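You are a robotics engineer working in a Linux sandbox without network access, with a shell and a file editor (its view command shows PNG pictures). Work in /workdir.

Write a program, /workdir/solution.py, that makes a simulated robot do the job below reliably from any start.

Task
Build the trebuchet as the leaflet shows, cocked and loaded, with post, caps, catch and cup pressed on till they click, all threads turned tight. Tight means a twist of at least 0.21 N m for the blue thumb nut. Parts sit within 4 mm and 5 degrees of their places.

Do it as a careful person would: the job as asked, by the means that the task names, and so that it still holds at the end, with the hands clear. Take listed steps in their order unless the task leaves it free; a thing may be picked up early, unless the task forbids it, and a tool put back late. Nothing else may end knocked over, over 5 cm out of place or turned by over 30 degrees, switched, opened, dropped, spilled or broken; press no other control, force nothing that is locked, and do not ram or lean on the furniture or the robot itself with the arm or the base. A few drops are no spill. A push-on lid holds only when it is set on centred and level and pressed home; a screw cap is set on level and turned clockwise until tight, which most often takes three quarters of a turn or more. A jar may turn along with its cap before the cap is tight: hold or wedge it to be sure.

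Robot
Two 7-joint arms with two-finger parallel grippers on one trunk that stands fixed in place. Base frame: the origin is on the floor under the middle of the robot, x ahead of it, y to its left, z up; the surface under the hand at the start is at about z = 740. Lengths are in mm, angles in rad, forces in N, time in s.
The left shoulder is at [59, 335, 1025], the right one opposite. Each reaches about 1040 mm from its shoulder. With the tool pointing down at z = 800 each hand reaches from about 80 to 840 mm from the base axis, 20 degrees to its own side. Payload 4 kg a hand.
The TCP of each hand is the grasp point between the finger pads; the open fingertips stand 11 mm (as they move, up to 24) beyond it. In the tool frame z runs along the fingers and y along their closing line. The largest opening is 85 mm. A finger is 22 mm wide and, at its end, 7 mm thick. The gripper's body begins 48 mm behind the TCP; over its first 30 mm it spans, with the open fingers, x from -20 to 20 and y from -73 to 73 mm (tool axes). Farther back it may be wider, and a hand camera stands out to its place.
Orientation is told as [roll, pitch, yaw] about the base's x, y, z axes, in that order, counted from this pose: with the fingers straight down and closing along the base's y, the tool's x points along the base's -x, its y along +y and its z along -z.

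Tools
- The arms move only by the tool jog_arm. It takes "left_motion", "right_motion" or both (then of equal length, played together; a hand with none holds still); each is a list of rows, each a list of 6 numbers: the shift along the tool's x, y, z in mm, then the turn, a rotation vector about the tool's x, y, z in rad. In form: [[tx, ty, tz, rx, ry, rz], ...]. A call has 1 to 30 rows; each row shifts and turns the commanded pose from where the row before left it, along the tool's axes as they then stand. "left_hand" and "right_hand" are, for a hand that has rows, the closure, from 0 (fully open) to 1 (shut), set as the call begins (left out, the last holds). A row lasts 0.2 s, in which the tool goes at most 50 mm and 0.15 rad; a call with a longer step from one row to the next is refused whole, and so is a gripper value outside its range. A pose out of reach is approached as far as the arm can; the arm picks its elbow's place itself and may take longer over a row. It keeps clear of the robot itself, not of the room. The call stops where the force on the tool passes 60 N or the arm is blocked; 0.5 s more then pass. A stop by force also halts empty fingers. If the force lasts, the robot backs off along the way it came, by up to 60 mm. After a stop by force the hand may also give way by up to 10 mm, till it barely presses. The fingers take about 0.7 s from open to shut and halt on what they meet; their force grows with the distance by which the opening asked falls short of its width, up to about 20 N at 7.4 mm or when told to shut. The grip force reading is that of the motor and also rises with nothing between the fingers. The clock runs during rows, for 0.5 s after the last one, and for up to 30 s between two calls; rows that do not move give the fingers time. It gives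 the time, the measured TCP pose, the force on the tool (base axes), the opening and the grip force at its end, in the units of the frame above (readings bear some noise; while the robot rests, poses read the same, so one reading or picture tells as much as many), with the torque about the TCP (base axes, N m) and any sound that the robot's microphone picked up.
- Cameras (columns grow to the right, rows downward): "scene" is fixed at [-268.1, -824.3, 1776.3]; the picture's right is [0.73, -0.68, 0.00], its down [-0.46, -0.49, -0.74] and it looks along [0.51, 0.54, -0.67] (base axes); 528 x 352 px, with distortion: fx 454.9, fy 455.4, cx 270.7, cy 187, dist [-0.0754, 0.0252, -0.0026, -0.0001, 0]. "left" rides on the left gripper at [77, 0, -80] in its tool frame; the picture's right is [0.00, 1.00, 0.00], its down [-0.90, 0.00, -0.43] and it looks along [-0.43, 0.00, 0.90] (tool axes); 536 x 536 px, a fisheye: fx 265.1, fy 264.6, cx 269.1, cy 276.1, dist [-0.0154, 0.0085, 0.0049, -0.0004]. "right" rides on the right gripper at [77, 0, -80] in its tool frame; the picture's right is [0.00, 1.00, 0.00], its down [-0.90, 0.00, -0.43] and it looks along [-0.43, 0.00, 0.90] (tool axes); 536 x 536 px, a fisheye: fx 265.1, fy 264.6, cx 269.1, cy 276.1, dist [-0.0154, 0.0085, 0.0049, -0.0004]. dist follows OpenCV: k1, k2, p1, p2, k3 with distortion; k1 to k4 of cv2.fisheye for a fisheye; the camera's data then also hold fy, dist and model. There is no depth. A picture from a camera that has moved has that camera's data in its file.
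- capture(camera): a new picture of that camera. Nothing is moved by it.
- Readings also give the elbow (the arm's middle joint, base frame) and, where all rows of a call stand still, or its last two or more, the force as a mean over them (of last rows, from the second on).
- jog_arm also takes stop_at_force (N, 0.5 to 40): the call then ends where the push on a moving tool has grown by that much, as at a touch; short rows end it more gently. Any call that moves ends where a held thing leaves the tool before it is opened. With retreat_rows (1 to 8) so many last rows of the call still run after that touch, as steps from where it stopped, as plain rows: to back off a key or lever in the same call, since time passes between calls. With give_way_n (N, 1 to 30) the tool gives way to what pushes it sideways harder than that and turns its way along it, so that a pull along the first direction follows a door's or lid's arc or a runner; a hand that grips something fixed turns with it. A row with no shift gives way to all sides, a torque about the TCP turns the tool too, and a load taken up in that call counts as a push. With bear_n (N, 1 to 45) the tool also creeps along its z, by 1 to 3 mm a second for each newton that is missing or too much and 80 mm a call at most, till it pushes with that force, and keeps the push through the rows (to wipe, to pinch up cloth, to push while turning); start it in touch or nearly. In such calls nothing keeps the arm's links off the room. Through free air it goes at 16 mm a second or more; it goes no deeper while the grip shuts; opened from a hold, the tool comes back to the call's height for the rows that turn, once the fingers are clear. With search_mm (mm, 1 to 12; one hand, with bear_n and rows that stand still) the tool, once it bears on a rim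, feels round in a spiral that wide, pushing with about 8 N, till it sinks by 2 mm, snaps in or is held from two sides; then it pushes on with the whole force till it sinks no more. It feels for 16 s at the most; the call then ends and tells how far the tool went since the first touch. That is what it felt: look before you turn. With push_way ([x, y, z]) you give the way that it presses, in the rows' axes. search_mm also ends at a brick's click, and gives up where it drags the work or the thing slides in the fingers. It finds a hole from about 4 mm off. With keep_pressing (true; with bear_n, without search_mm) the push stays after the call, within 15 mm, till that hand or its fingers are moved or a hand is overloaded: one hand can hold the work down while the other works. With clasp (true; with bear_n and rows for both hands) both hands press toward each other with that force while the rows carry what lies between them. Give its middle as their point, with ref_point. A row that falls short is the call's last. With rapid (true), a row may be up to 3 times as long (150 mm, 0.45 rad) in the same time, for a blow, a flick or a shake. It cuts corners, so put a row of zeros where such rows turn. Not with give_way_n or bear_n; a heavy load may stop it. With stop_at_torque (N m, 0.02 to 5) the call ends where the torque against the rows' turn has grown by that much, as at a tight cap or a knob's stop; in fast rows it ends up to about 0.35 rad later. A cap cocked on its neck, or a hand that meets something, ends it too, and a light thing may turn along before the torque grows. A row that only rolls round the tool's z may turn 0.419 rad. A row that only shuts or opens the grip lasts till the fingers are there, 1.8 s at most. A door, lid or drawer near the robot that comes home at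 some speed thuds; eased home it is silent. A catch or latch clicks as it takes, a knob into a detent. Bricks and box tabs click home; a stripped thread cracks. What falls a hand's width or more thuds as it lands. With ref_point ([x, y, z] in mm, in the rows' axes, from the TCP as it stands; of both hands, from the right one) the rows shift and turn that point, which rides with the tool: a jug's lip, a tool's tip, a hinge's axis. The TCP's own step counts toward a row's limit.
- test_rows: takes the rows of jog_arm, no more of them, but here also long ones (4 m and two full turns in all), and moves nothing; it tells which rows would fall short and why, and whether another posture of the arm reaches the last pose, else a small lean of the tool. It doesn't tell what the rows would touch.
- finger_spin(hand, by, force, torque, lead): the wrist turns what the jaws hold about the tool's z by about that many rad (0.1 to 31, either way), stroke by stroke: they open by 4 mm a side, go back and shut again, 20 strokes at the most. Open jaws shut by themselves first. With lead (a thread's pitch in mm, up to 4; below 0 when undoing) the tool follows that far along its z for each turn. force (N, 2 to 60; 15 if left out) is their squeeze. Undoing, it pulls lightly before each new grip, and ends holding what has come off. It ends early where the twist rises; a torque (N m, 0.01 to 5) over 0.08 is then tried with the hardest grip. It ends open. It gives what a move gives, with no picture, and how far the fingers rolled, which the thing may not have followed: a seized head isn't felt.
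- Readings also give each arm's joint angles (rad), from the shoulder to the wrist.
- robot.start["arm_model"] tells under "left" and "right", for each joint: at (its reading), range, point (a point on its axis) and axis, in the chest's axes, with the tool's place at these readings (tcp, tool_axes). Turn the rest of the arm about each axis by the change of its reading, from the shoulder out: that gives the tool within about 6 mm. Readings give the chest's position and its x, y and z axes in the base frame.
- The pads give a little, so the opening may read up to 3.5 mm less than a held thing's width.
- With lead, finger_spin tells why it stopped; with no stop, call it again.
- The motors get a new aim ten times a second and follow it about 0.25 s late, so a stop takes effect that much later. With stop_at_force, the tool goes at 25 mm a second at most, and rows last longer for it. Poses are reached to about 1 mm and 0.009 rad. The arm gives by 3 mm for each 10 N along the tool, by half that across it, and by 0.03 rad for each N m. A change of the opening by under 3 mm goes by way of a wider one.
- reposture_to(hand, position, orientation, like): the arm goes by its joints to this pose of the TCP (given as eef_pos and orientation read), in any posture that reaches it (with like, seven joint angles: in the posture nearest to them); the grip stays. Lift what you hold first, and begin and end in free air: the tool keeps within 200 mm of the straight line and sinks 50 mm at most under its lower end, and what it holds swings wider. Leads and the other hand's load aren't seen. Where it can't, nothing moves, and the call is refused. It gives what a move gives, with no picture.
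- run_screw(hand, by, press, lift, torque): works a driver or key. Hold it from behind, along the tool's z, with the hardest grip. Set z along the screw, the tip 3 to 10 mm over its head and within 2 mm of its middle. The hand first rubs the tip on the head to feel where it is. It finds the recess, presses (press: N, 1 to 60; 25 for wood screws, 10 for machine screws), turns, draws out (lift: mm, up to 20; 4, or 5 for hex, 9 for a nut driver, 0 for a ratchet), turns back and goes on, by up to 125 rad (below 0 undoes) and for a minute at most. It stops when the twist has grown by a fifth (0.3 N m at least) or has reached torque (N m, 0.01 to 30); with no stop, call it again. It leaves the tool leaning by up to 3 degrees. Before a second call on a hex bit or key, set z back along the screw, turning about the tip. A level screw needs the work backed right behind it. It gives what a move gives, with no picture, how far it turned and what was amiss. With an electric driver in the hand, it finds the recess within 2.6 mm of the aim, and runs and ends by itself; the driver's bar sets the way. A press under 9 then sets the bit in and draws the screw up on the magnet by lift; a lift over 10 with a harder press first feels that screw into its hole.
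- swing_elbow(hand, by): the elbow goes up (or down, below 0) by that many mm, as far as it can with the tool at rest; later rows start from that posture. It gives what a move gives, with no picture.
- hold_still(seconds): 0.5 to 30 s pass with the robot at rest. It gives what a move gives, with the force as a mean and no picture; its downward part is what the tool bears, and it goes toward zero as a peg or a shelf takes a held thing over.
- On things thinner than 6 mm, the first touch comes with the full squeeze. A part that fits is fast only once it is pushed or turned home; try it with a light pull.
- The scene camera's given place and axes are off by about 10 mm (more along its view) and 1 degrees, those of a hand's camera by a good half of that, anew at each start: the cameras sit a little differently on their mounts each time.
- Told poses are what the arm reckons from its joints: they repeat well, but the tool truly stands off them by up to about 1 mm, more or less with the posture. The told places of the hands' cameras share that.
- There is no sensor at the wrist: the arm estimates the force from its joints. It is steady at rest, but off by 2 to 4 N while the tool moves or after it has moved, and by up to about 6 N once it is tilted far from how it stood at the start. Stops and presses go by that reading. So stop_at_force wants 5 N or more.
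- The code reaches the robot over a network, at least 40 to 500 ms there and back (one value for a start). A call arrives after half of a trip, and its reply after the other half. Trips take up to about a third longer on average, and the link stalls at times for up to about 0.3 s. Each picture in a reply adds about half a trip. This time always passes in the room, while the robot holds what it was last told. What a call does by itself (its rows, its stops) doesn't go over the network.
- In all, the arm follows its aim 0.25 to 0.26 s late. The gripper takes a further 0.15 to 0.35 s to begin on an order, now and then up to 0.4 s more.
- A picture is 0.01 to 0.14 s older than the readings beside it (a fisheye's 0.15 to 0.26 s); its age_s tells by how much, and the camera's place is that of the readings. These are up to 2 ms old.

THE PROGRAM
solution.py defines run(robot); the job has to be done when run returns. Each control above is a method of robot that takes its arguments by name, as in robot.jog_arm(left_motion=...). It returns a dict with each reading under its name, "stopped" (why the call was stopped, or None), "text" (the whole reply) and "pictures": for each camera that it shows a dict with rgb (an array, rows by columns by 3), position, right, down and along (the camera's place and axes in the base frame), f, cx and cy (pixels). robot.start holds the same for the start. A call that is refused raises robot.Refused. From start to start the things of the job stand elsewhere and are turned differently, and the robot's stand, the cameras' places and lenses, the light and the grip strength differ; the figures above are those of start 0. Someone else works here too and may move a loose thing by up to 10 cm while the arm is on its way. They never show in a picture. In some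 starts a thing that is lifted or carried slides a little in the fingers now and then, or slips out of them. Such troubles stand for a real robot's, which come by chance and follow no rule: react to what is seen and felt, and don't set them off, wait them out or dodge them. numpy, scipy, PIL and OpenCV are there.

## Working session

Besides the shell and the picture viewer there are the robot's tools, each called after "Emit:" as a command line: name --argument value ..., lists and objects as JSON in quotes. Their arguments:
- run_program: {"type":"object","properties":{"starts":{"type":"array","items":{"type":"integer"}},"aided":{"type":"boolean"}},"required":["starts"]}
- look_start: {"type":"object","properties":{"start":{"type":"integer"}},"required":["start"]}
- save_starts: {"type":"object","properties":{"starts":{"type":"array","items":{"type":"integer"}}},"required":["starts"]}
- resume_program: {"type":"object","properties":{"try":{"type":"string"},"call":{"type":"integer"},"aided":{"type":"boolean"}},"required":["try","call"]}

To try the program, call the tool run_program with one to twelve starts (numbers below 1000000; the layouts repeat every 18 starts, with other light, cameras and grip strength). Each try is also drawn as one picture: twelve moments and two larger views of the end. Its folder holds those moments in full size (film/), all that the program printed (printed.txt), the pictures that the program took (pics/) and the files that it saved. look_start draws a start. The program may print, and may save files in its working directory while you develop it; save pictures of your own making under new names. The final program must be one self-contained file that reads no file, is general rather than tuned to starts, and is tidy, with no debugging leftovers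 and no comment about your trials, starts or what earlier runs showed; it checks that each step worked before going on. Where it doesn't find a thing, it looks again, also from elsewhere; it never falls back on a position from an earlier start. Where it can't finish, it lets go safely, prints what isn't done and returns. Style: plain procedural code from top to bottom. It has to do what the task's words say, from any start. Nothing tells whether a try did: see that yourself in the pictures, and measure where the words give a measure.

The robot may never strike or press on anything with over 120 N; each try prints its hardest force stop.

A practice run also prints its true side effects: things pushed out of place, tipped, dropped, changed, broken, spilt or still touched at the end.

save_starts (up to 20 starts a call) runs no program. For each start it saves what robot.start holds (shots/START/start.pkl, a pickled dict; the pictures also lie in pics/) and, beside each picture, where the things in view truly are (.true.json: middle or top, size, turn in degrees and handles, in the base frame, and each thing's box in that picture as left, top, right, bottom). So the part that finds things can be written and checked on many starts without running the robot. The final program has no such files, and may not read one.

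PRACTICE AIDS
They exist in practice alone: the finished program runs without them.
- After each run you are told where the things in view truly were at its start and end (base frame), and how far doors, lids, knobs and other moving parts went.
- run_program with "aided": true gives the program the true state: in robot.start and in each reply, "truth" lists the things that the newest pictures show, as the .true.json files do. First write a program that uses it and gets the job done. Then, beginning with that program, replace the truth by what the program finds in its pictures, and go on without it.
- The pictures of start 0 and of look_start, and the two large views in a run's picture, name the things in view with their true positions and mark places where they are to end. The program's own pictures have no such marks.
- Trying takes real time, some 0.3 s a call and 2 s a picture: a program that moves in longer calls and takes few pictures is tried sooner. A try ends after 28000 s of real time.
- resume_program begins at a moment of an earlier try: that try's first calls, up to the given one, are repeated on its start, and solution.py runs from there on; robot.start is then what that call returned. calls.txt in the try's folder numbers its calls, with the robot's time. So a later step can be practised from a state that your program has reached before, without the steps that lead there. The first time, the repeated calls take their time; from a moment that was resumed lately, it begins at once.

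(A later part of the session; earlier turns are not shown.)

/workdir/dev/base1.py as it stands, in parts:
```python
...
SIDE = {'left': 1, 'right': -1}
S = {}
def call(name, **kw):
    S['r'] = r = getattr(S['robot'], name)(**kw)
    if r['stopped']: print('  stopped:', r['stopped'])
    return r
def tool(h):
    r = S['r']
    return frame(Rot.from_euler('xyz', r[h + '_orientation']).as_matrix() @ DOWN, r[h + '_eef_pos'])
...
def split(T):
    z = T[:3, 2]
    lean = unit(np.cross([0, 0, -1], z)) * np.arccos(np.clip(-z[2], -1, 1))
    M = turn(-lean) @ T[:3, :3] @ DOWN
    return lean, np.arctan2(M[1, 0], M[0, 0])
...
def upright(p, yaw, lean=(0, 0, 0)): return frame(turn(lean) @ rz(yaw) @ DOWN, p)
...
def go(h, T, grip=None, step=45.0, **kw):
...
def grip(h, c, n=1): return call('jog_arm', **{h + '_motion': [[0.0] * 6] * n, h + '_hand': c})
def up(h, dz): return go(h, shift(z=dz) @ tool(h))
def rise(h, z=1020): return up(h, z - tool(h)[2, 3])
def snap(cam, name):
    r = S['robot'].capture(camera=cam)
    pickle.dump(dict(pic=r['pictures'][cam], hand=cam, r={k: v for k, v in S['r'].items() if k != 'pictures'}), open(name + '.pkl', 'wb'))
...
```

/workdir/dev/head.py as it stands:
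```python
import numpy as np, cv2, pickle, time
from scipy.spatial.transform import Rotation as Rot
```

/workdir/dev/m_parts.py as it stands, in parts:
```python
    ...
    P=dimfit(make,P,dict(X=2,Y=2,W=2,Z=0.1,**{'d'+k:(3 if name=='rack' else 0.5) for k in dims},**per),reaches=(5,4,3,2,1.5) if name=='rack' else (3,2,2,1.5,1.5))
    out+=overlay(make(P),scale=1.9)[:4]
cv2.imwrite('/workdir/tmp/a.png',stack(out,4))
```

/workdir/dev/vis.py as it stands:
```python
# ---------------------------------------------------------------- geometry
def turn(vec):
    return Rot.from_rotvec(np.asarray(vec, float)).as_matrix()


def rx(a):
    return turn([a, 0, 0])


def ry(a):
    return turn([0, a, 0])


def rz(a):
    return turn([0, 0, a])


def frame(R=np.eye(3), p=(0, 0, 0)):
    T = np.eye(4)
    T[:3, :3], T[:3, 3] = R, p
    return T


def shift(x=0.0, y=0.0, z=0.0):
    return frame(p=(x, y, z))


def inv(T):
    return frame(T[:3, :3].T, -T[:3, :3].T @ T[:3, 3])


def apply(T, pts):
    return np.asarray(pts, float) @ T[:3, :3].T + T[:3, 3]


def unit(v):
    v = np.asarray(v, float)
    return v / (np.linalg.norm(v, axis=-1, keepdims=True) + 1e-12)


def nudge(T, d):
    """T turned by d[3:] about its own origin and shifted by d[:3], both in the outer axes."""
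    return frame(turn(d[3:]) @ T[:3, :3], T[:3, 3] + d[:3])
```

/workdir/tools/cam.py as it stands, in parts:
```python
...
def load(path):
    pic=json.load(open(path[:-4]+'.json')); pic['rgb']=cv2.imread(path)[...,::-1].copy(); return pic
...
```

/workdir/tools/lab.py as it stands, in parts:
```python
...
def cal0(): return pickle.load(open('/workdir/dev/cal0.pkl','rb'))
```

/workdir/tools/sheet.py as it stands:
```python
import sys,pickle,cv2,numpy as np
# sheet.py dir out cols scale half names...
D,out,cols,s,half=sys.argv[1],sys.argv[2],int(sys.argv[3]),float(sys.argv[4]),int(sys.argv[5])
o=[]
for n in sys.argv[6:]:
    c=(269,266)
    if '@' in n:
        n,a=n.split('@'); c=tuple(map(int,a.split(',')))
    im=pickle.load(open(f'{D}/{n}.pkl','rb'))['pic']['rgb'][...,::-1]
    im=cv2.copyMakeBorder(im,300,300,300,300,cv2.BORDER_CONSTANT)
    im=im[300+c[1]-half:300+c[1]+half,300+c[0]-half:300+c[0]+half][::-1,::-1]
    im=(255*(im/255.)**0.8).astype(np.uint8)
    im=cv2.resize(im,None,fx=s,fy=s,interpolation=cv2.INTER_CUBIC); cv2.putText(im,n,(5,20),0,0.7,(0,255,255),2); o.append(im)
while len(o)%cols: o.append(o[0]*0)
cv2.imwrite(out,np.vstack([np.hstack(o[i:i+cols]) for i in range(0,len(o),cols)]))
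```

View /workdir/tmp/a.png

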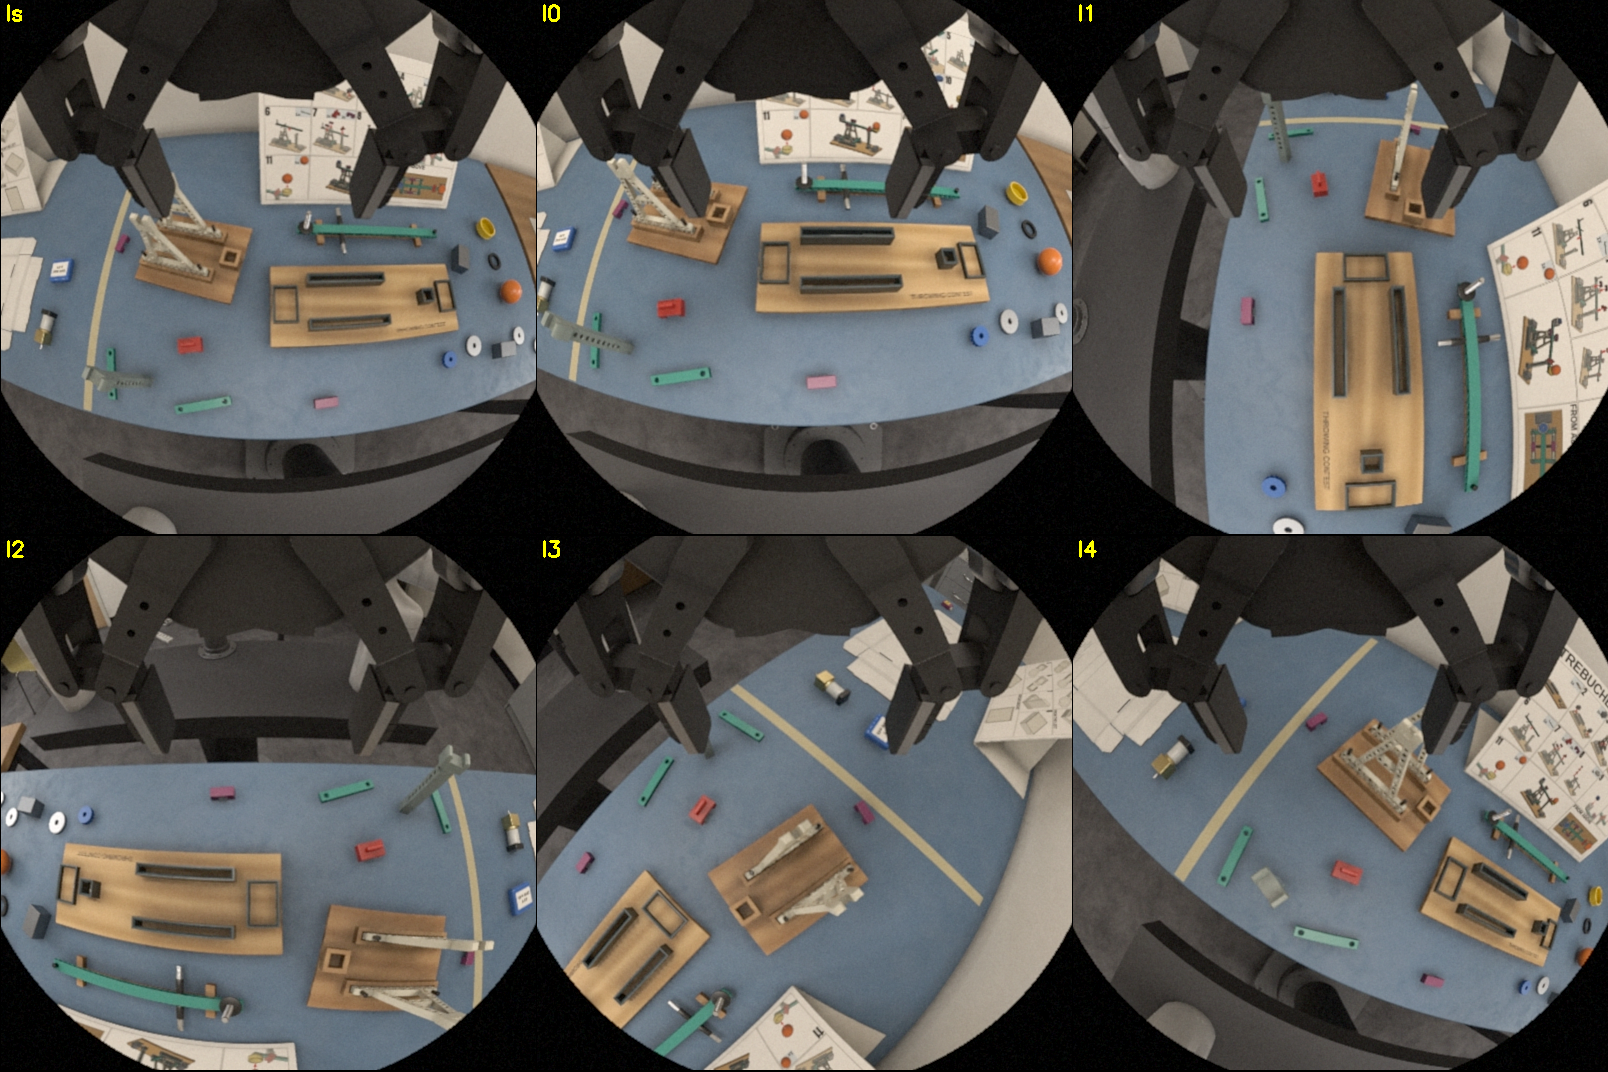

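View /workdir/tmp/b.png

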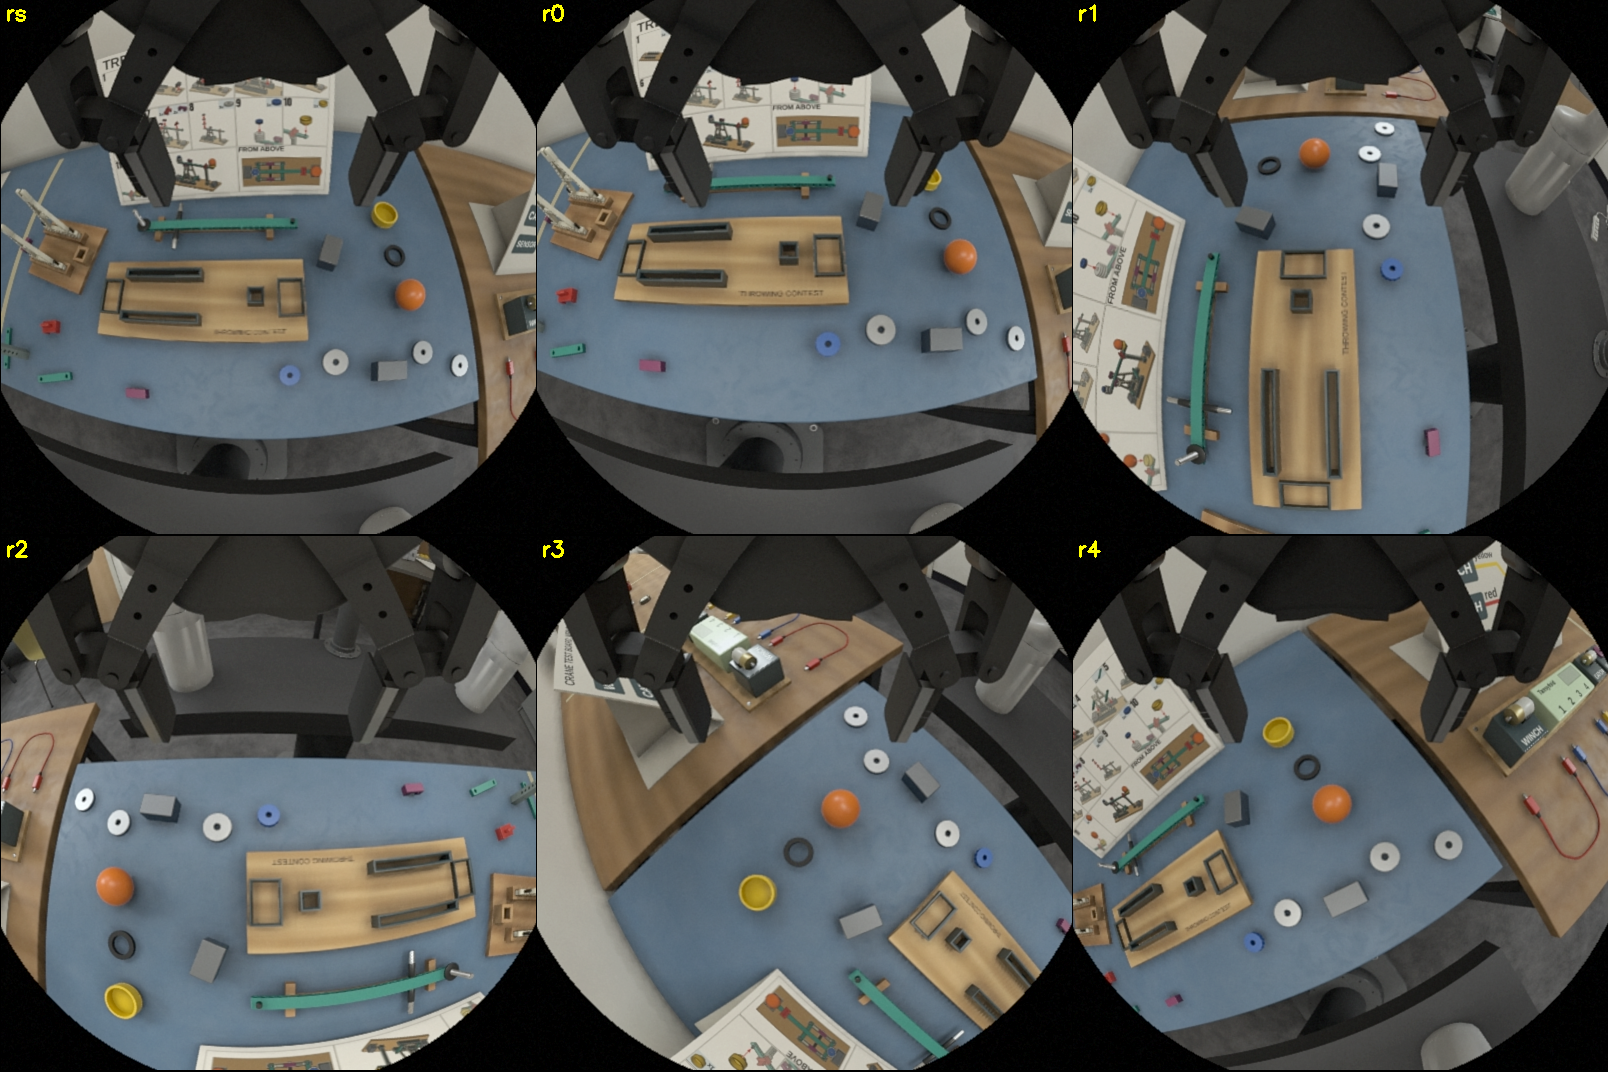

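```bash
cd /workdir && python3 -c "
import pickle
C=pickle.load(open('dev/cal0.pkl','rb')); print({k:round(v,2) for k,v in C.items() if k[0]!='_'})" && sed -i 's/^    out+=overlay/    print({k:round(P[k],2) for k in "XYZW"}); out+=overlay/' dev/m_parts.py && python3 dev/m_parts.py post catch cap tie block disc nut cup tower beam 2>&1 | grep -v '^n ' | cut -c1-120
```

```text
{'zp': np.float64(15.76), 'hx': np.float64(169.7), 'hy': np.float64(64.72), 'sx': np.float64(-50.07), 'sy': np.float64(34.97), 'shx': np.float64(64.25), 'shy': np.float64(8.17), 'sz': np.float64(39.55), 'kx': np.float64(95.01), 'kh': np.float64(12.26), 'kz': np.float64(37.34), 'px': np.float64(146.27), 'px2': np.float64(146.36), 'phx': np.float64(18.71), 'phy': np.float64(29.52), 'pz': np.float64(24.64), 'bx': np.float64(469.97), 'by': np.float64(-33.03), 'bz': np.float64(739.79), 'yaw': np.float64(-89.26), 'f': np.float64(-0.75), 'rx': np.float64(-5.6), 'ry': np.float64(-5.97), 'rz': np.float64(6.71), 'ra': np.float64(-0.32), 'rb': np.float64(-0.07), 'rc': np.float64(0.16), 'lx': np.float64(4.05), 'ly': np.float64(-2.53), 'lz': np.float64(-6.24), 'la': np.float64(-0.17), 'lb': np.float64(-0.81), 'lc': np.float64(-0.42)}
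post
X=336.72, Y=328.61, W=158.45, Z=740.11, da=8.00, db=15.44, dc=9.22, dz1=131.39, dz2=145.12, dz3=154.29, dt=7.97
{'X': np.float64(336.72), 'Y': np.float64(328.61), 'Z': np.float64(740.11), 'W': np.float64(158.45)}
catch
X=400.63, Y=259.43, W=10.12, Z=739.53, da=11.25, db=18.72, dc=10.19, dz1=11.05, dz2=14.51, dz3=28.42, dt=2.18, du=11.48
{'X': np.float64(400.63), 'Y': np.float64(259.43), 'Z': np.float64(739.53), 'W': np.float64(10.12)}
cap
X=315.33, Y=54.26, W=-85.72, Z=740.21, da=7.02, db=17.16, dc=6.03, dz1=10.90, dz2=14.82
{'X': np.float64(315.33), 'Y': np.float64(54.26), 'Z': np.float64(740.21), 'W': np.float64(-85.72)}
tie
X=308.05, Y=236.12, W=-74.17, Z=739.53, da=43.75, db=6.84, dh=9.52, dr=3.63, dc=35.10
{'X': np.float64(308.05), 'Y': np.float64(236.12), 'Z': np.float64(739.53), 'W': np.float64(-74.17)}
block
X=547.76, Y=-248.56, W=69.88, Z=740.12, da=14.61, db=24.65, dh=29.58
{'X': np.float64(547.76), 'Y': np.float64(-248.56), 'Z': np.float64(740.12), 'W': np.float64(69.88)}
disc
X=372.14, Y=-245.09, W=-0.03, Z=739.66, dr=19.36, dh=9.26, dq=5.15
{'X': np.float64(372.14), 'Y': np.float64(-245.09), 'Z': np.float64(739.66), 'W': np.float64(-0.03)}
nut
X=356.60, Y=-175.72, W=-0.07, Z=741.83, dr=14.54, dh=12.64, dq=4.16, dr2=14.36
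{'X': np.float64(356.6), 'Y': np.float64(-175.72), 'Z': np.float64(741.83), 'W': np.float64(-0.07)}
cup
X=624.91, Y=-366.45, W=-0.13, Z=741.63, dr=24.24, dh=27.01, dq=20.79, dz0=9.36
{'X': np.float64(624.91), 'Y': np.float64(-366.45), 'Z': np.float64(741.63), 'W': np.float64(-0.13)}
tower
X=526.97, Y=294.56, W=-102.71, Z=749.86, dt=4.10, dfx=59.36, dfz=28.84, dl0=33.91, dl1=6.82, dw=4.96, dhx=13.91, dhz=131
{'X': np.float64(526.97), 'Y': np.float64(294.56), 'Z': np.float64(749.86), 'W': np.float64(-102.71)}
beam
X=602.56, Y=-53.43, W=-90.10, Z=752.83, da=144.31, db=8.14, dh=9.15, dax=-64.98, dar=3.69, dal=46.80, dsr=4.77, dsl=28.7
{'X': np.float64(602.56), 'Y': np.float64(-53.43), 'Z': np.float64(752.83), 'W': np.float64(-90.1)}
```

```bash
cd /workdir && cat > dev/e5lib.py <<'EOF'

D = np.radians
def P(x, y, z, deg=0): return frame(rz(D(deg)), (x, y, z))
def tip(w): return -33 + np.sqrt(57.5**2 - (w / 2 - 5.7)**2)
B = P(469.97, -33.03, 740, -89.26)
def hold(t=0.5): return call('hold_still', seconds=t)
def rep(h, tag):
    r = S['r']; T = tool(h)
    print(f"{tag}: inB {np.round(apply(inv(B), T[:3,3]),1)} F {r.get(h+'_mean force', r[h+'_force'])} M {r[h+'_torque']} w {r[h+'_opening']} g {r[h+'_grasp_force']} t {r['clock']}")
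    x = [l for l in r['text'].split('\n') if l and not l.startswith(('left_', 'right_', 'chest', 'clock', 'left joints', 'right joints'))]
    if x: print('    >', x)
def level(h, z):
    T = tool(h); l, y = split(T); return go(h, upright([T[0, 3], T[1, 3], z], y))
def over(h, T, z, g=None):
    U = T.copy(); U[2, 3] = z; return go(h, U, grip=g)
def pick(h, T, G, w, z=1010, m=14):
    W = T @ G
    over(h, W, z, max(0, 1 - (w + m) / 85.2)); go(h, shift(z=30) @ W); go(h, W, step=10); grip(h, 1.0); hold(); rep(h, 'gripped')
    Gm = inv(T) @ tool(h)
    go(h, shift(z=30) @ W, step=10); over(h, W, z); rep(h, 'lifted')
    return Gm
def put(h, T, G, name, above, z=1010, force=6):
    W = T @ G
    over(h, W, z); go(h, shift(z=above) @ W); hold(); rep(h, name + ' above, goal ' + str(np.round(apply(inv(B), W[:3, 3]), 1))); snap(h, name + '_a')
    go(h, shift(z=-4) @ W, step=5, stop_at_force=force); rep(h, 'touch')
def press(h, n, rows=8, **kw):
    call('jog_arm', **{h + '_motion': [[0.0] * 6] * rows}, bear_n=n, **kw); rep(h, f'press {n} {kw}')
def leave(h, w, name, z=1010, m=10):
    grip(h, max(0, 1 - (w + m) / 85.2)); rep(h, 'opened'); up(h, 45); snap(h, name + '_z'); rise(h, z)
def park(h): go(h, upright([330, 450 * SIDE[h], 1060], D(40 * SIDE[h])))
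def G(x, y, ztip, w, yaw): return upright((x, y, ztip + tip(w)), D(yaw))
EOF
cat > dev/e5.py <<'EOF'
def run(robot):
    S['robot'] = robot; S['r'] = robot.start
    park('left'); h = 'right'
    for i, (T, x, y) in enumerate([(P(547.76, -248.56, 740, 69.9 - 180), 146.3, 90), (P(349.5, -327.5, 740, -5 - 180), -146.3, 90)]):
        g = pick(h, T, G(0, 0, 13, 30, y), 30, z=960); put(h, B @ P(x, 0, 15, 0), g, f'block{i}', 15, z=960); leave(h, 30, f'block{i}', z=960)
    rise(h); park(h); h = 'left'
    for i, (T, y) in enumerate([(P(595.25, 279.2, 750, -102.7), 35), (P(526.97, 294.56, 750, -102.7), -35)]):
        g = pick(h, T, G(0, 0, 133, 8, 180), 8, z=990); put(h, B @ P(-50, y, 15), g, f'tower{i}', 32, z=990); leave(h, 8, f'tower{i}', z=990)
    g = pick(h, P(336.72, 328.61, 740, 158.45), G(0, 0, 126, 16, -90), 16, z=1090); put(h, B @ P(95, 0, 15, 180), g, 'post', 30, z=1090)
    for n in (8, 14, 20, 28): press(h, n)
    leave(h, 16, 'post')
    for i, (T, x) in enumerate([(P(308.05, 236.12, 740, -74.17), -101.2), (P(337.3, 398.6, 740, 8 - 180), 1.2)]):
        g = pick(h, T, G(0, 0, 1.5, 14, 180), 14); put(h, B @ P(x, 0, 44, 90 if i else -90), g, f'tie{i}', 25); leave(h, 14, f'tie{i}', z=1010)
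    g = pick(h, P(602.56, -53.43, 752.5, -90.1), G(-25, 0, 0, 16, 180), 16); put(h, B @ P(15, 0, 160), g, 'beam', 22); leave(h, 16, 'beam')
EOF
cat dev/head.py dev/vis.py dev/base1.py dev/e5lib.py dev/e5.py > solution.py
```

```text
(no output)
```

Emit:
run_program --starts '[0]' --aided true

```text
start 0: the program ran to its end; ended at 183 s after 135 calls; force stops 0; side effects: tb post on the floor; picture: runs/007_start0/film.png
truly, at the start (base frame, mm): trebuchet base middle [470.0, -33.0, 759.0], turned -89.0 degrees; ballast block middle [547.0, -248.0, 755.0], turned 70.0 degrees; ballast block middle [349.0, -327.0, 755.0], turned -5.0 degrees; tower frame middle [527.0, 295.0, 830.0], turned -103.0 degrees; tower frame middle [595.0, 280.0, 830.0], turned -103.0 degrees; cross tie middle [337.0, 399.0, 744.0], turned 8.0 degrees; cross tie middle [308.0, 237.0, 744.0], turned -74.0 degrees; throwing arm middle [602.0, -53.0, 779.0], turned -90.0 degrees; counterweight disc middle [333.0, -479.0, 744.0], turned 98.0 degrees; counterweight disc middle [370.0, -398.0, 744.0], turned -68.0 degrees; counterweight disc middle [372.0, -244.0, 744.0], turned 93.0 degrees; contest ball middle [466.0, -378.0, 766.0], turned -111.0 degrees; bearing cap middle [578.0, 421.0, 747.0], turned -17.0 degrees; bearing cap middle [315.0, 55.0, 747.0], turned -86.0 degrees; catch post middle [336.0, 329.0, 817.0], turned 159.0 degrees; arm catch middle [400.0, 260.0, 754.0], turned 10.0 degrees
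truly, at the end (base frame, mm): trebuchet base middle [470.0, -32.0, 759.0], turned -89.0 degrees; ballast block middle [497.0, -294.0, 755.0], turned 68.0 degrees; ballast block middle [468.0, 114.0, 770.0], turned 91.0 degrees; tower frame middle [351.0, 16.0, 764.0], turned -90.0 degrees; tower frame middle [504.0, 18.0, 835.0], turned -89.0 degrees; cross tie middle [469.0, -34.0, 791.0], turned -179.0 degrees; cross tie middle [467.0, 68.0, 791.0], turned -179.0 degrees; throwing arm middle [463.0, -31.0, 777.0], turned -71.0 degrees; counterweight disc middle [333.0, -479.0, 744.0], turned 98.0 degrees; counterweight disc middle [370.0, -398.0, 744.0], turned -68.0 degrees; counterweight disc middle [372.0, -244.0, 744.0], turned 93.0 degrees; contest ball middle [466.0, -378.0, 766.0], turned -111.0 degrees; bearing cap middle [315.0, 55.0, 747.0], turned -86.0 degrees; catch post middle [263.0, 270.0, 8.0], turned 104.0 degrees; blue thumb nut middle [356.0, -175.0, 747.0], turned -38.0 degrees; throwing cup middle [625.0, -365.0, 754.0], turned -85.0 degrees
 [-0.14, 0.32, -0.03] w 0.0 g 10.2 t 107.6
press 28 {}: inB [95.9 -0.7 61.1] F [-6.14, 10.79, 27.19] M [-0.05, 0.33, -0.03] w 0.0 g 10.1 t 109.8
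opened: inB [96.2 -0.1 61.1] F [0.98, 1.19, -1.97] M [-0.27, -0.03, -0.06] w 26.0 g 0.1 t 111.6
gripped: inB [-271.4 -158.1   26.4] F [1.01, -0.18, -2.2] M [-0.06, 0.07, 0.07] w 14.0 g 20.2 t 122.6
lifted: inB [-270.8 -158.8  270.2] F [1.2, 0.7, -0.8] M [-0.19, 0.06, -0.07] w 14.0 g 19.9 t 125.5
tie0 above, goal [-1.008e+02  1.000e-01  7.040e+01]: inB [-101.2   -0.4   95.5] F [1.08, 1.26, -0.04] M [-0.31, 0.12, -0.06] w 14.0 g 19.5 t 131.4
  stopped: stopped in row 6 (left hand): the force on the tool changed by as much as was asked; the commanded pose now lies on the row's line, as far along as the tool got
touch: inB [-100.8   -0.5   74.1] F [1.0, 3.5, -3.1] M [-0.64, 0.11, -0.01] w 14.0 g 20.0 t 133.4
    > ["stopped in row 6 (left hand): the force on the tool changed by as much as was asked; the commanded pose now lies on the row's line, as far along as the tool got"]
opened: inB [-100.7   -0.2   74.4] F [0.1, 3.49, -2.4] M [-0.54, -0.1, -0.03] w 24.0 g 0.0 t 134.6
gripped: inB [-433.  -127.6   25.5] F [1.24, 1.01, 0.43] M [-0.24, 0.14, 0.12] w 14.0 g 19.5 t 146.9
lifted: inB [-432.9 -126.6  269.8] F [0.2, 0.9, -0.6] M [-0.22, -0.08, -0.06] w 14.0 g 19.1 t 149.9
tie1 above, goal [ 1.   0.5 69.5]: inB [ 1.9  0.9 95. ] F [-0.4, 0.23, -0.15] M [-0.08, -0.06, -0.02] w 14.0 g 20.1 t 157.7
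  stopped: stopped in row 5 (left hand): the force on the tool changed by as much as was asked; the commanded pose now lies on the row's line, as far along as the tool got
touch: inB [ 1.4  0.6 84.5] F [-0.8, 1.5, -0.5] M [-0.31, -0.17, -0.01] w 14.0 g 20.1 t 159.3
    > ["stopped in row 5 (left hand): the force on the tool changed by as much as was asked; the commanded pose now lies on the row's line, as far along as the tool got"]
opened: inB [ 1.3  0.6 84.4] F [-0.36, 1.94, -0.2] M [-0.38, -0.1, 0.0] w 24.0 g 0.0 t 160.4
gripped: inB [ -3.1 132.7  38.2] F [0.98, 1.29, -3.09] M [-0.25, 0.06, 0.02] w 16.0 g 19.8 t 172.0
lifted: inB [ -4.  133.2 269.6] F [2.2, 1.5, -3.6] M [-0.27, 0.2, 0.07] w 16.0 g 20.0 t 174.7
beam above, goal [-10.2  -0.  185.7]: inB [ -9.6   0.4 207.6] F [0.67, 2.23, -1.85] M [-0.51, -0.06, -0.07] w 16.0 g 20.1 t 178.1
touch: inB [-10.   -0.2 183.8] F [-0.1, -1.6, 0.8] M [0.11, -0.19, 0.05] w 16.0 g 20.2 t 179.9
opened: inB [-10.7   0.3 181.9] F [0.58, -0.19, 0.21] M [-0.33, 0.09, -0.04] w 25.5 g 0.1 t 181.3
```

```bash
cd /workdir && head -42 runs/007_start0/printed.txt | cut -c1-190 | grep -v '    > \["stopped'
```

```text
gripped: inB [216.6  74.6  36.4] F [1.49, 0.77, -0.46] M [-0.08, 0.26, -0.08] w 0.0 g 16.1 t 8.8
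lifted: inB [216.4  74.3 220.7] F [-0.4, 1.2, -1.2] M [-0.19, -0.16, -0.02] w 0.0 g 16.6 t 11.5
block0 above, goal [146.5  -0.3  51.4]: inB [145.6  -0.6  66.5] F [1.32, -0.99, -1.18] M [0.17, 0.19, 0.05] w 0.0 g 16.1 t 15.3
touch: inB [146.7   0.5  47.5] F [-0.4, -0.1, 0.8] M [0.08, -0.14, 0.13] w 0.0 g 16.3 t 16.7
opened: inB [ 1.468e+02 -1.000e-01  4.710e+01] F [0.41, -0.32, 0.34] M [0.1, 0.11, 0.01] w 40.0 g 0.1 t 18.0
gripped: inB [ 294.  -124.3   36.7] F [-1.59, -0.28, -0.22] M [0.14, -0.25, 0.01] w 30.0 g 19.4 t 27.9
lifted: inB [ 292.7 -125.3  219.2] F [-0.4, -0.9, -4.4] M [-0.07, -0.03, 0.0] w 30.0 g 20.0 t 30.6
block1 above, goal [-146.4    1.1   51.7]: inB [-146.7    1.5   67. ] F [0.3, -0.57, -4.1] M [0.13, -0.09, 0.03] w 30.0 g 19.5 t 36.4
  stopped: stopped in row 4 (right hand): the force on the tool changed by as much as was asked; the commanded pose now lies on the row's line, as far along as the tool got
touch: inB [-146.5    1.1   52. ] F [1.2, 0.2, -2.2] M [0.04, 0.12, -0.07] w 30.0 g 19.9 t 38.1
opened: inB [-146.6    1.2   52.2] F [1.22, -0.28, -0.56] M [0.11, 0.05, -0.08] w 39.5 g 0.0 t 39.3
gripped: inB [-310.7  129.2  167.8] F [-0.46, 0.95, -0.79] M [-0.11, -0.08, -0.06] w 8.0 g 20.0 t 52.7
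lifted: inB [-310.5  129.   249.8] F [2.1, 0.9, -3.1] M [-0.17, 0.26, -0.06] w 8.0 g 19.5 t 54.8
tower0 above, goal [-50.1  34.8 172.8]: inB [-49.7  34.6 205. ] F [1.28, 1.62, -2.73] M [-0.38, 0.09, 0.08] w 8.0 g 19.6 t 60.3
touch: inB [-50.4  34.6 173. ] F [-1.6, 1.9, 3.9] M [0.13, 0.0, 0.02] w 8.0 g 20.2 t 62.5
opened: inB [-50.4  34.5 173. ] F [-0.17, -1.11, -2.03] M [0.16, -0.1, 0.06] w 18.5 g 0.0 t 64.1
gripped: inB [-326.3   61.4  168. ] F [-0.59, -0.08, -0.19] M [-0.15, -0.15, -0.01] w 8.0 g 20.0 t 71.9
lifted: inB [-326.6   61.2  249.7] F [0.6, 2.3, -2.7] M [-0.48, -0.02, -0.2] w 7.5 g 19.7 t 74.0
tower1 above, goal [-49.5 -34.7 173. ]: inB [-49.2 -33.  217.3] F [1.3, 2.04, 17.44] M [-0.08, -0.07, 0.03] w 8.0 g 19.5 t 77.7
  stopped: stopped in row 3 (left hand): the force on the tool changed by as much as was asked; the commanded pose now lies on the row's line, as far along as the tool got
touch: inB [-48.2 -32.1 212.5] F [0.3, 1.1, -2.3] M [-0.27, -0.04, -0.05] w 8.0 g 20.1 t 79.0
opened: inB [-48.4 -32.2 212.6] F [0.35, 0.99, -2.76] M [-0.26, -0.07, -0.03] w 17.5 g 0.0 t 80.1
gripped: inB [-363.3 -129.1  150.7] F [1.59, 1.11, -0.54] M [-0.15, 0.18, 0.01] w 16.0 g 19.7 t 90.0
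lifted: inB [-363.9 -129.2  349.8] F [1.5, 2.6, -3.5] M [-0.48, 0.19, -0.18] w 16.0 g 19.2 t 92.5
  stopped: stopped in row 8 (left hand): the held thing left the tool; the commanded pose is now the measured one
post above, goal [ 94.5  -0.2 165.7]: inB [ 88.4   1.9 199.2] F [2.0, 1.27, -2.02] M [-0.27, 0.2, -0.07] w 0.0 g 16.0 t 98.2
touch: inB [ 95.1  -1.1 160.9] F [3.4, 1.6, -2.0] M [-0.28, 0.44, 0.02] w 0.0 g 16.6 t 101.2
press 8 {}: inB [ 94.7  -0.5 129. ] F [1.15, 1.33, -1.55] M [-0.2, -0.14, 0.1] w 0.0 g 15.7 t 103.3
press 14 {}: inB [95.7 -0.7 80.8] F [-0.4, 0.1, -1.79] M [-0.16, -0.09, 0.11] w 0.0 g 16.4 t 105.5
press 20 {}: inB [95.8 -0.7 61.1] F [-1.74, 5.11, 10.02] M [-0.14, 0.32, -0.03] w 0.0 g 10.2 t 107.6
press 28 {}: inB [95.9 -0.7 61.1] F [-6.14, 10.79, 27.19] M [-0.05, 0.33, -0.03] w 0.0 g 10.1 t 109.8
opened: inB [96.2 -0.1 61.1] F [0.98, 1.19, -1.97] M [-0.27, -0.03, -0.06] w 26.0 g 0.1 t 111.6
gripped: inB [-271.4 -158.1   26.4] F [1.01, -0.18, -2.2] M [-0.06, 0.07, 0.07] w 14.0 g 20.2 t 122.6
lifted: inB [-270.8 -158.8  270.2] F [1.2, 0.7, -0.8] M [-0.19, 0.06, -0.07] w 14.0 g 19.9 t 125.5
tie0 above, goal [-1.008e+02  1.000e-01  7.040e+01]: inB [-101.2   -0.4   95.5] F [1.08, 1.26, -0.04] M [-0.31, 0.12, -0.06] w 14.0 g 19.5 t 131.4
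  stopped: stopped in row 6 (left hand): the force on the tool changed by as much as was asked; the commanded pose now lies on the row's line, as far along as the tool got
touch: inB [-100.8   -0.5   74.1] F [1.0, 3.5, -3.1] M [-0.64, 0.11, -0.01] w 14.0 g 20.0 t 133.4
opened: inB [-100.7   -0.2   74.4] F [0.1, 3.49, -2.4] M [-0.54, -0.1, -0.03] w 24.0 g 0.0 t 134.6
gripped: inB [-433.  -127.6   25.5] F [1.24, 1.01, 0.43] M [-0.24, 0.14, 0.12] w 14.0 g 19.5 t 146.9
```

View /workdir/runs/007_start0/film.png

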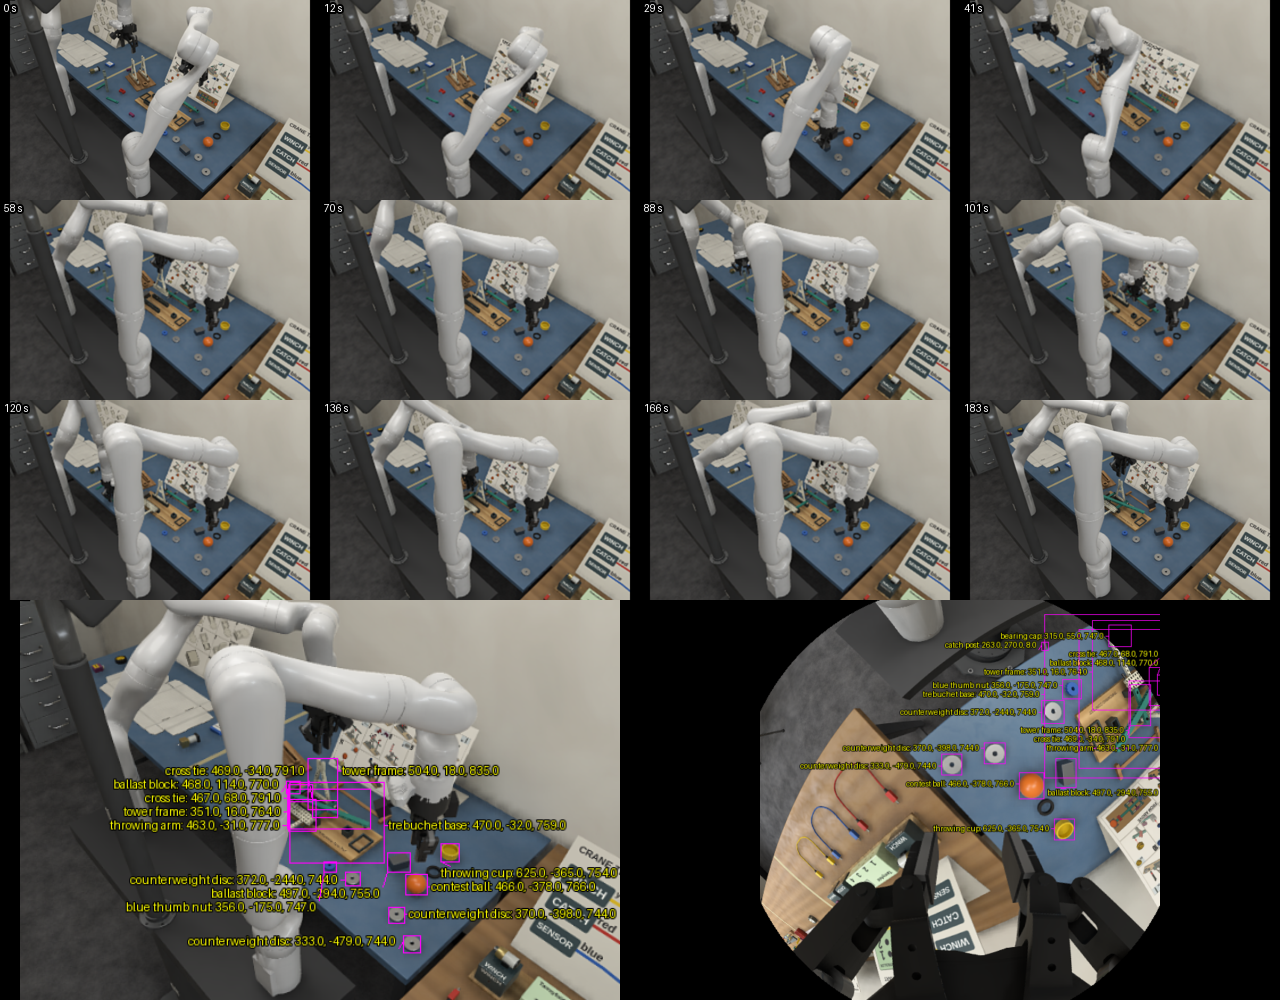

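```bash
cd /workdir && python3 tools/sheet.py runs/007_start0 tmp/a.png 3 1.0 268 tower0_a tower1_a tower1_z block1_a tie0_a beam_a; sed -n 38,85p runs/007_start0/calls.txt | tr '\n' ';'; ls runs/007_start0/film
```

```text
38 50.5 s jog_arm;39 51.7 s jog_arm;40 52.7 s hold_still;41 53.9 s jog_arm;42 54.8 s jog_arm;43 57.5 s jog_arm;44 59.2 s jog_arm;45 60.3 s hold_still;46 60.3 s capture;47 62.5 s jog_arm;48 64.1 s jog_arm;49 64.8 s jog_arm;50 64.9 s capture;51 65.7 s jog_arm;52 67.6 s jog_arm;53 68.6 s jog_arm;54 69.7 s jog_arm;55 70.8 s jog_arm;56 71.9 s hold_still;57 73.0 s jog_arm;58 74.0 s jog_arm;59 75.9 s jog_arm;60 76.7 s jog_arm;61 77.7 s hold_still;62 77.8 s capture;63 79.0 s jog_arm;64 80.1 s jog_arm;65 80.8 s jog_arm;66 80.9 s capture;67 81.7 s jog_arm;68 84.6 s jog_arm;69 86.7 s jog_arm;70 87.8 s jog_arm;71 89.0 s jog_arm;72 90.0 s hold_still;73 91.2 s jog_arm;74 92.5 s jog_arm;75 94.6 s jog_arm;76 97.1 s jog_arm;77 98.2 s hold_still;78 98.2 s capture;79 101.2 s jog_arm;80 103.3 s jog_arm;81 105.5 s jog_arm;82 107.6 s jog_arm;83 109.8 s jog_arm;84 111.6 s jog_arm;85 112.4 s jog_arm;00_0s.png
01_12s.png
02_29s.png
03_41s.png
04_58s.png
05_70s.png
06_88s.png
07_101s.png
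08_120s.png
09_136s.png
10_166s.png
11_183s.png
```

View /workdir/tmp/a.png

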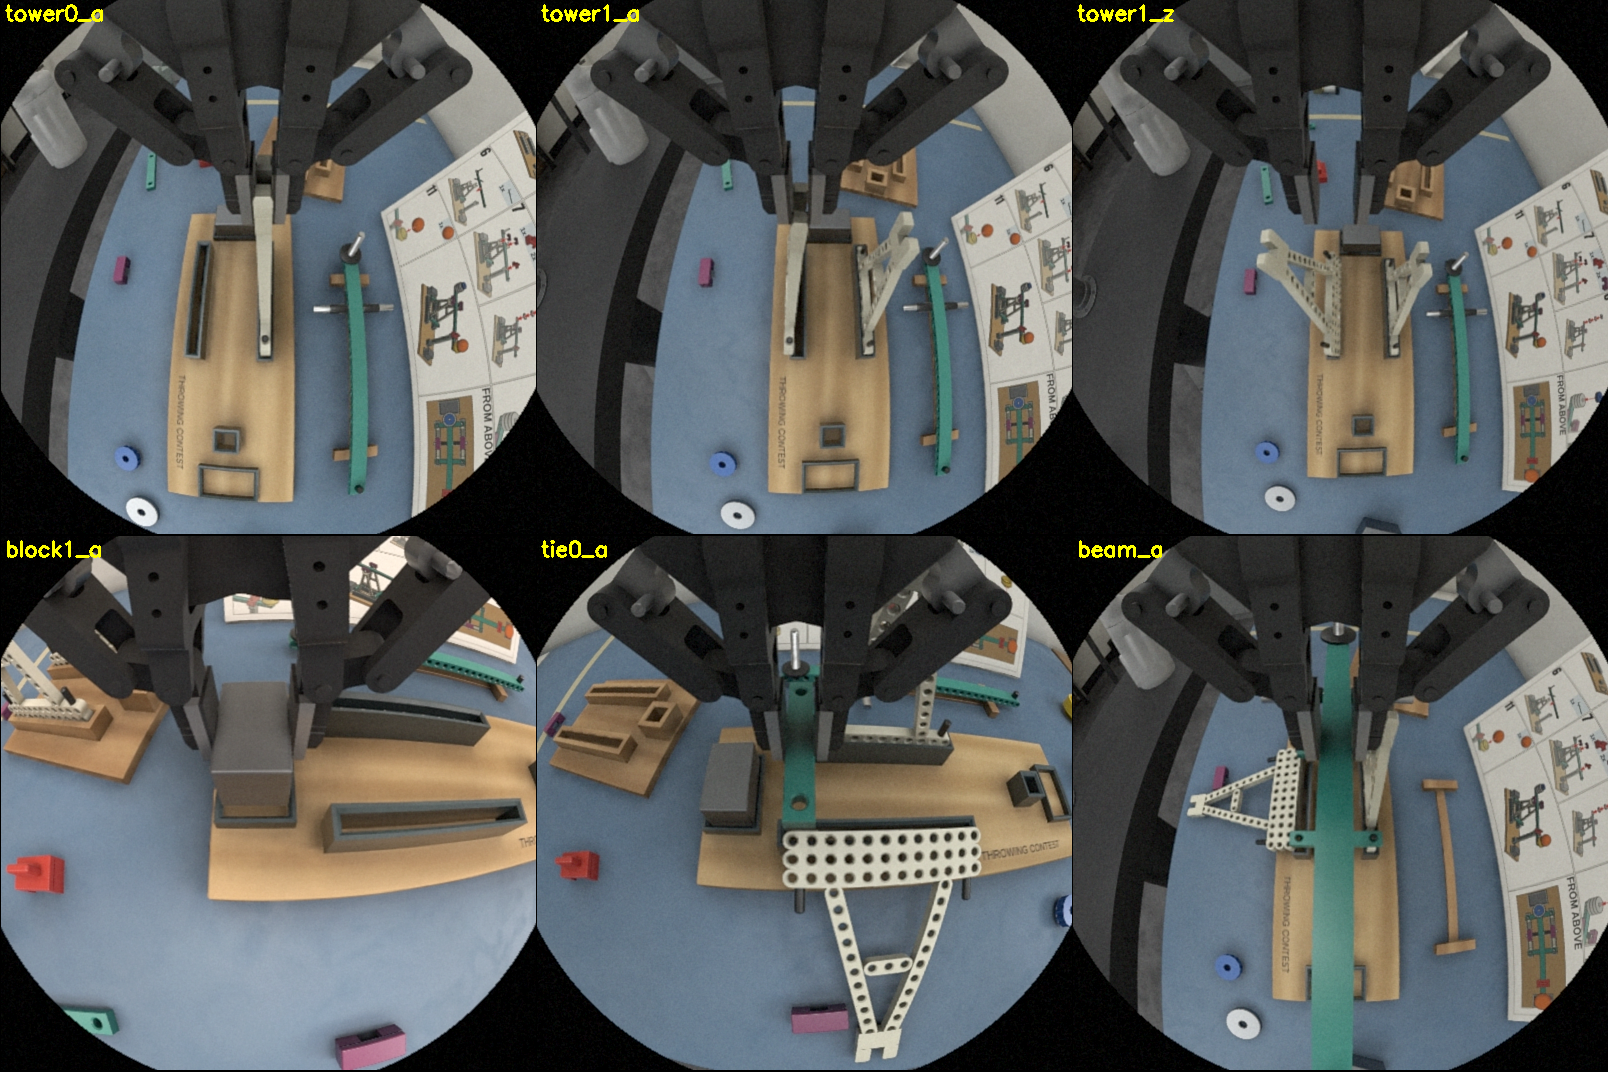

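```bash
cd /workdir
cat > dev/e6.py <<'EOF'
def run(robot):
    S['robot'] = robot; S['r'] = robot.start
    h = 'left'; snap(h, 's0')
    T = tool(h)
    for i, dz in enumerate((10, 20, 30, 82)):
        go(h, shift(z=dz) @ T, step=10 if dz < 40 else 45); rep(h, f'up {dz}'); snap(h, f's{i+1}')
    hold(1.0); rep(h, 'held'); snap(h, 's5')
EOF
cat dev/head.py dev/vis.py dev/base1.py dev/e5lib.py dev/e6.py > solution.py
```

```text
(no output)
```

Emit:
resume_program --try "runs/007_start0" --call 56 --aided true

```text
start 0: the program ran to its end; ended at 78 s after 11 calls; force stops 0; side effects: tb tower0 is still touched; picture: runs/008_start0/film.png
truly, at the start (base frame, mm): trebuchet base middle [470.0, -33.0, 759.0], turned -89.0 degrees; ballast block middle [547.0, -248.0, 755.0], turned 70.0 degrees; ballast block middle [349.0, -327.0, 755.0], turned -5.0 degrees; tower frame middle [527.0, 295.0, 830.0], turned -103.0 degrees; tower frame middle [595.0, 280.0, 830.0], turned -103.0 degrees; cross tie middle [337.0, 399.0, 744.0], turned 8.0 degrees; cross tie middle [308.0, 237.0, 744.0], turned -74.0 degrees; throwing arm middle [602.0, -53.0, 779.0], turned -90.0 degrees; counterweight disc middle [333.0, -479.0, 744.0], turned 98.0 degrees; counterweight disc middle [370.0, -398.0, 744.0], turned -68.0 degrees; counterweight disc middle [372.0, -244.0, 744.0], turned 93.0 degrees; contest ball middle [466.0, -378.0, 766.0], turned -111.0 degrees; bearing cap middle [578.0, 421.0, 747.0], turned -17.0 degrees; bearing cap middle [315.0, 55.0, 747.0], turned -86.0 degrees; catch post middle [336.0, 329.0, 817.0], turned 159.0 degrees; arm catch middle [400.0, 260.0, 754.0], turned 10.0 degrees
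truly, at the end (base frame, mm): trebuchet base middle [470.0, -32.0, 759.0], turned -89.0 degrees; ballast block middle [497.0, -294.0, 755.0], turned 68.0 degrees; ballast block middle [468.0, 114.0, 770.0], turned 91.0 degrees; tower frame middle [527.0, 295.0, 901.0], turned -103.0 degrees; tower frame middle [504.0, 18.0, 835.0], turned -89.0 degrees; cross tie middle [337.0, 399.0, 744.0], turned 8.0 degrees; cross tie middle [308.0, 237.0, 744.0], turned -74.0 degrees; throwing arm middle [602.0, -53.0, 779.0], turned -90.0 degrees; counterweight disc middle [333.0, -479.0, 744.0], turned 98.0 degrees; counterweight disc middle [370.0, -398.0, 744.0], turned -68.0 degrees; counterweight disc middle [372.0, -244.0, 744.0], turned 93.0 degrees; contest ball middle [466.0, -378.0, 766.0], turned -111.0 degrees; bearing cap middle [578.0, 421.0, 747.0], turned -17.0 degrees; bearing cap middle [315.0, 55.0, 747.0], turned -86.0 degrees; catch post middle [336.0, 329.0, 817.0], turned 159.0 degrees; arm catch middle [400.0, 260.0, 754.0], turned 10.0 degrees
up 10: inB [-326.6   61.   177.7] F [0.6, 1.2, -1.8] M [-0.33, 0.1, -0.13] w 8.5 g 0.0 t 72.7
up 20: inB [-326.3   61.2  187.8] F [0.3, -0.3, -2.1] M [-0.08, 0.08, -0.14] w 8.0 g 19.5 t 73.8
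up 30: inB [-326.4   62.3  198.8] F [-0.2, 0.8, -2.4] M [-0.23, -0.1, -0.17] w 8.0 g 20.0 t 74.8
up 82: inB [-325.9   61.   249.9] F [0.4, -0.6, -2.3] M [0.01, 0.06, -0.17] w 8.0 g 19.6 t 76.0
held: inB [-326.2   61.   249.2] F [0.38, -0.51, -2.24] M [0.01, 0.0, -0.13] w 8.0 g 19.9 t 77.6
```

```bash
cd /workdir && cat >> dev/e5lib.py <<'EOF'
HH = {'ballast block': 15, 'tower frame': 80, 'cross tie': 4.6, 'throwing arm': 26.8, 'counterweight disc': 4.5, 'contest ball': 26, 'bearing cap': 7.4, 'catch post': 77.3, 'arm catch': 14.3, 'blue thumb nut': 7, 'throwing cup': 14}
def tr(name, near, cam='scene', say=True):
    t = [t for t in S['robot'].capture(camera=cam)['truth'] if t['name'] == name]
    if not t: print('   not seen', name); return None
    t = min(t, key=lambda t: np.linalg.norm(np.array(t['centre']) - near))
    if say: print('   truth', name, t['centre'], 'inB', np.round(apply(inv(B), t['centre']), 1), t['size'], 'yaw', t['yaw'], 'tilt', t['tilt'], t['foot_top_z'])
    return t
def slid(h, name, g):
    T = tool(h) @ inv(g); c = apply(T, (0, 0, HH[name])); t = tr(name, c, h)
    if t is None: return g
    d = np.array(t['centre']) - c; print('   slid', d.round(1))
    return g if np.linalg.norm(d) < 2.5 else inv(shift(*d) @ T) @ tool(h)
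def fresh(name, T, cam):
    c = apply(T, (0, 0, HH[name])); t = tr(name, c, cam, False)
    if t is None or np.linalg.norm(np.array(t['centre']) - c) < 2.5: return T
    print('   moved', name, t); return P(*t['centre'][:2], T[2, 3], t['yaw'])
EOF
cat > dev/e6.py <<'EOF'
def run(robot):
    S['robot'] = robot; S['r'] = robot.start
    h = 'left'
    T = P(526.97, 294.56, 750, -102.7); g = inv(T) @ tool(h)
    up(h, 90); g = slid(h, 'tower frame', g); put(h, B @ P(-50, -35, 15), g, 'tower1', 32, z=990); leave(h, 8, 'tower1', z=990)
    g = pick(h, P(336.72, 328.61, 740, 158.45), G(0, 0, 112, 16, -90), 16, z=980); g = slid(h, 'catch post', g)
    W = B @ P(95, 0, 15, 180) @ g
    U = W.copy(); U[:3, 3] = (360, -128, 930); over(h, shift(y=-100) @ tool(h), 930); go(h, U); rep(h, 'carried'); g = slid(h, 'catch post', g)
    put(h, B @ P(95, 0, 15, 180), g, 'post', 30, z=940)
    for n in (8, 14, 20, 28): press(h, n); slid(h, 'catch post', g)
    leave(h, 16, 'post'); tr('catch post', (470, -128, 830), h)
EOF
cat dev/head.py dev/vis.py dev/base1.py dev/e5lib.py dev/e6.py > solution.py; cat > tools/pr.sh <<'EOF'
#!/bin/bash
d=$(ls -d /workdir/runs/* | tail -1); cut -c1-${1:-200} $d/printed.txt | grep -v '    > \["stopped' | sed 's/the force on the tool changed by as much as was asked.*/force/'
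EOF
chmod +x tools/pr.sh
```

```text
(no output)
```

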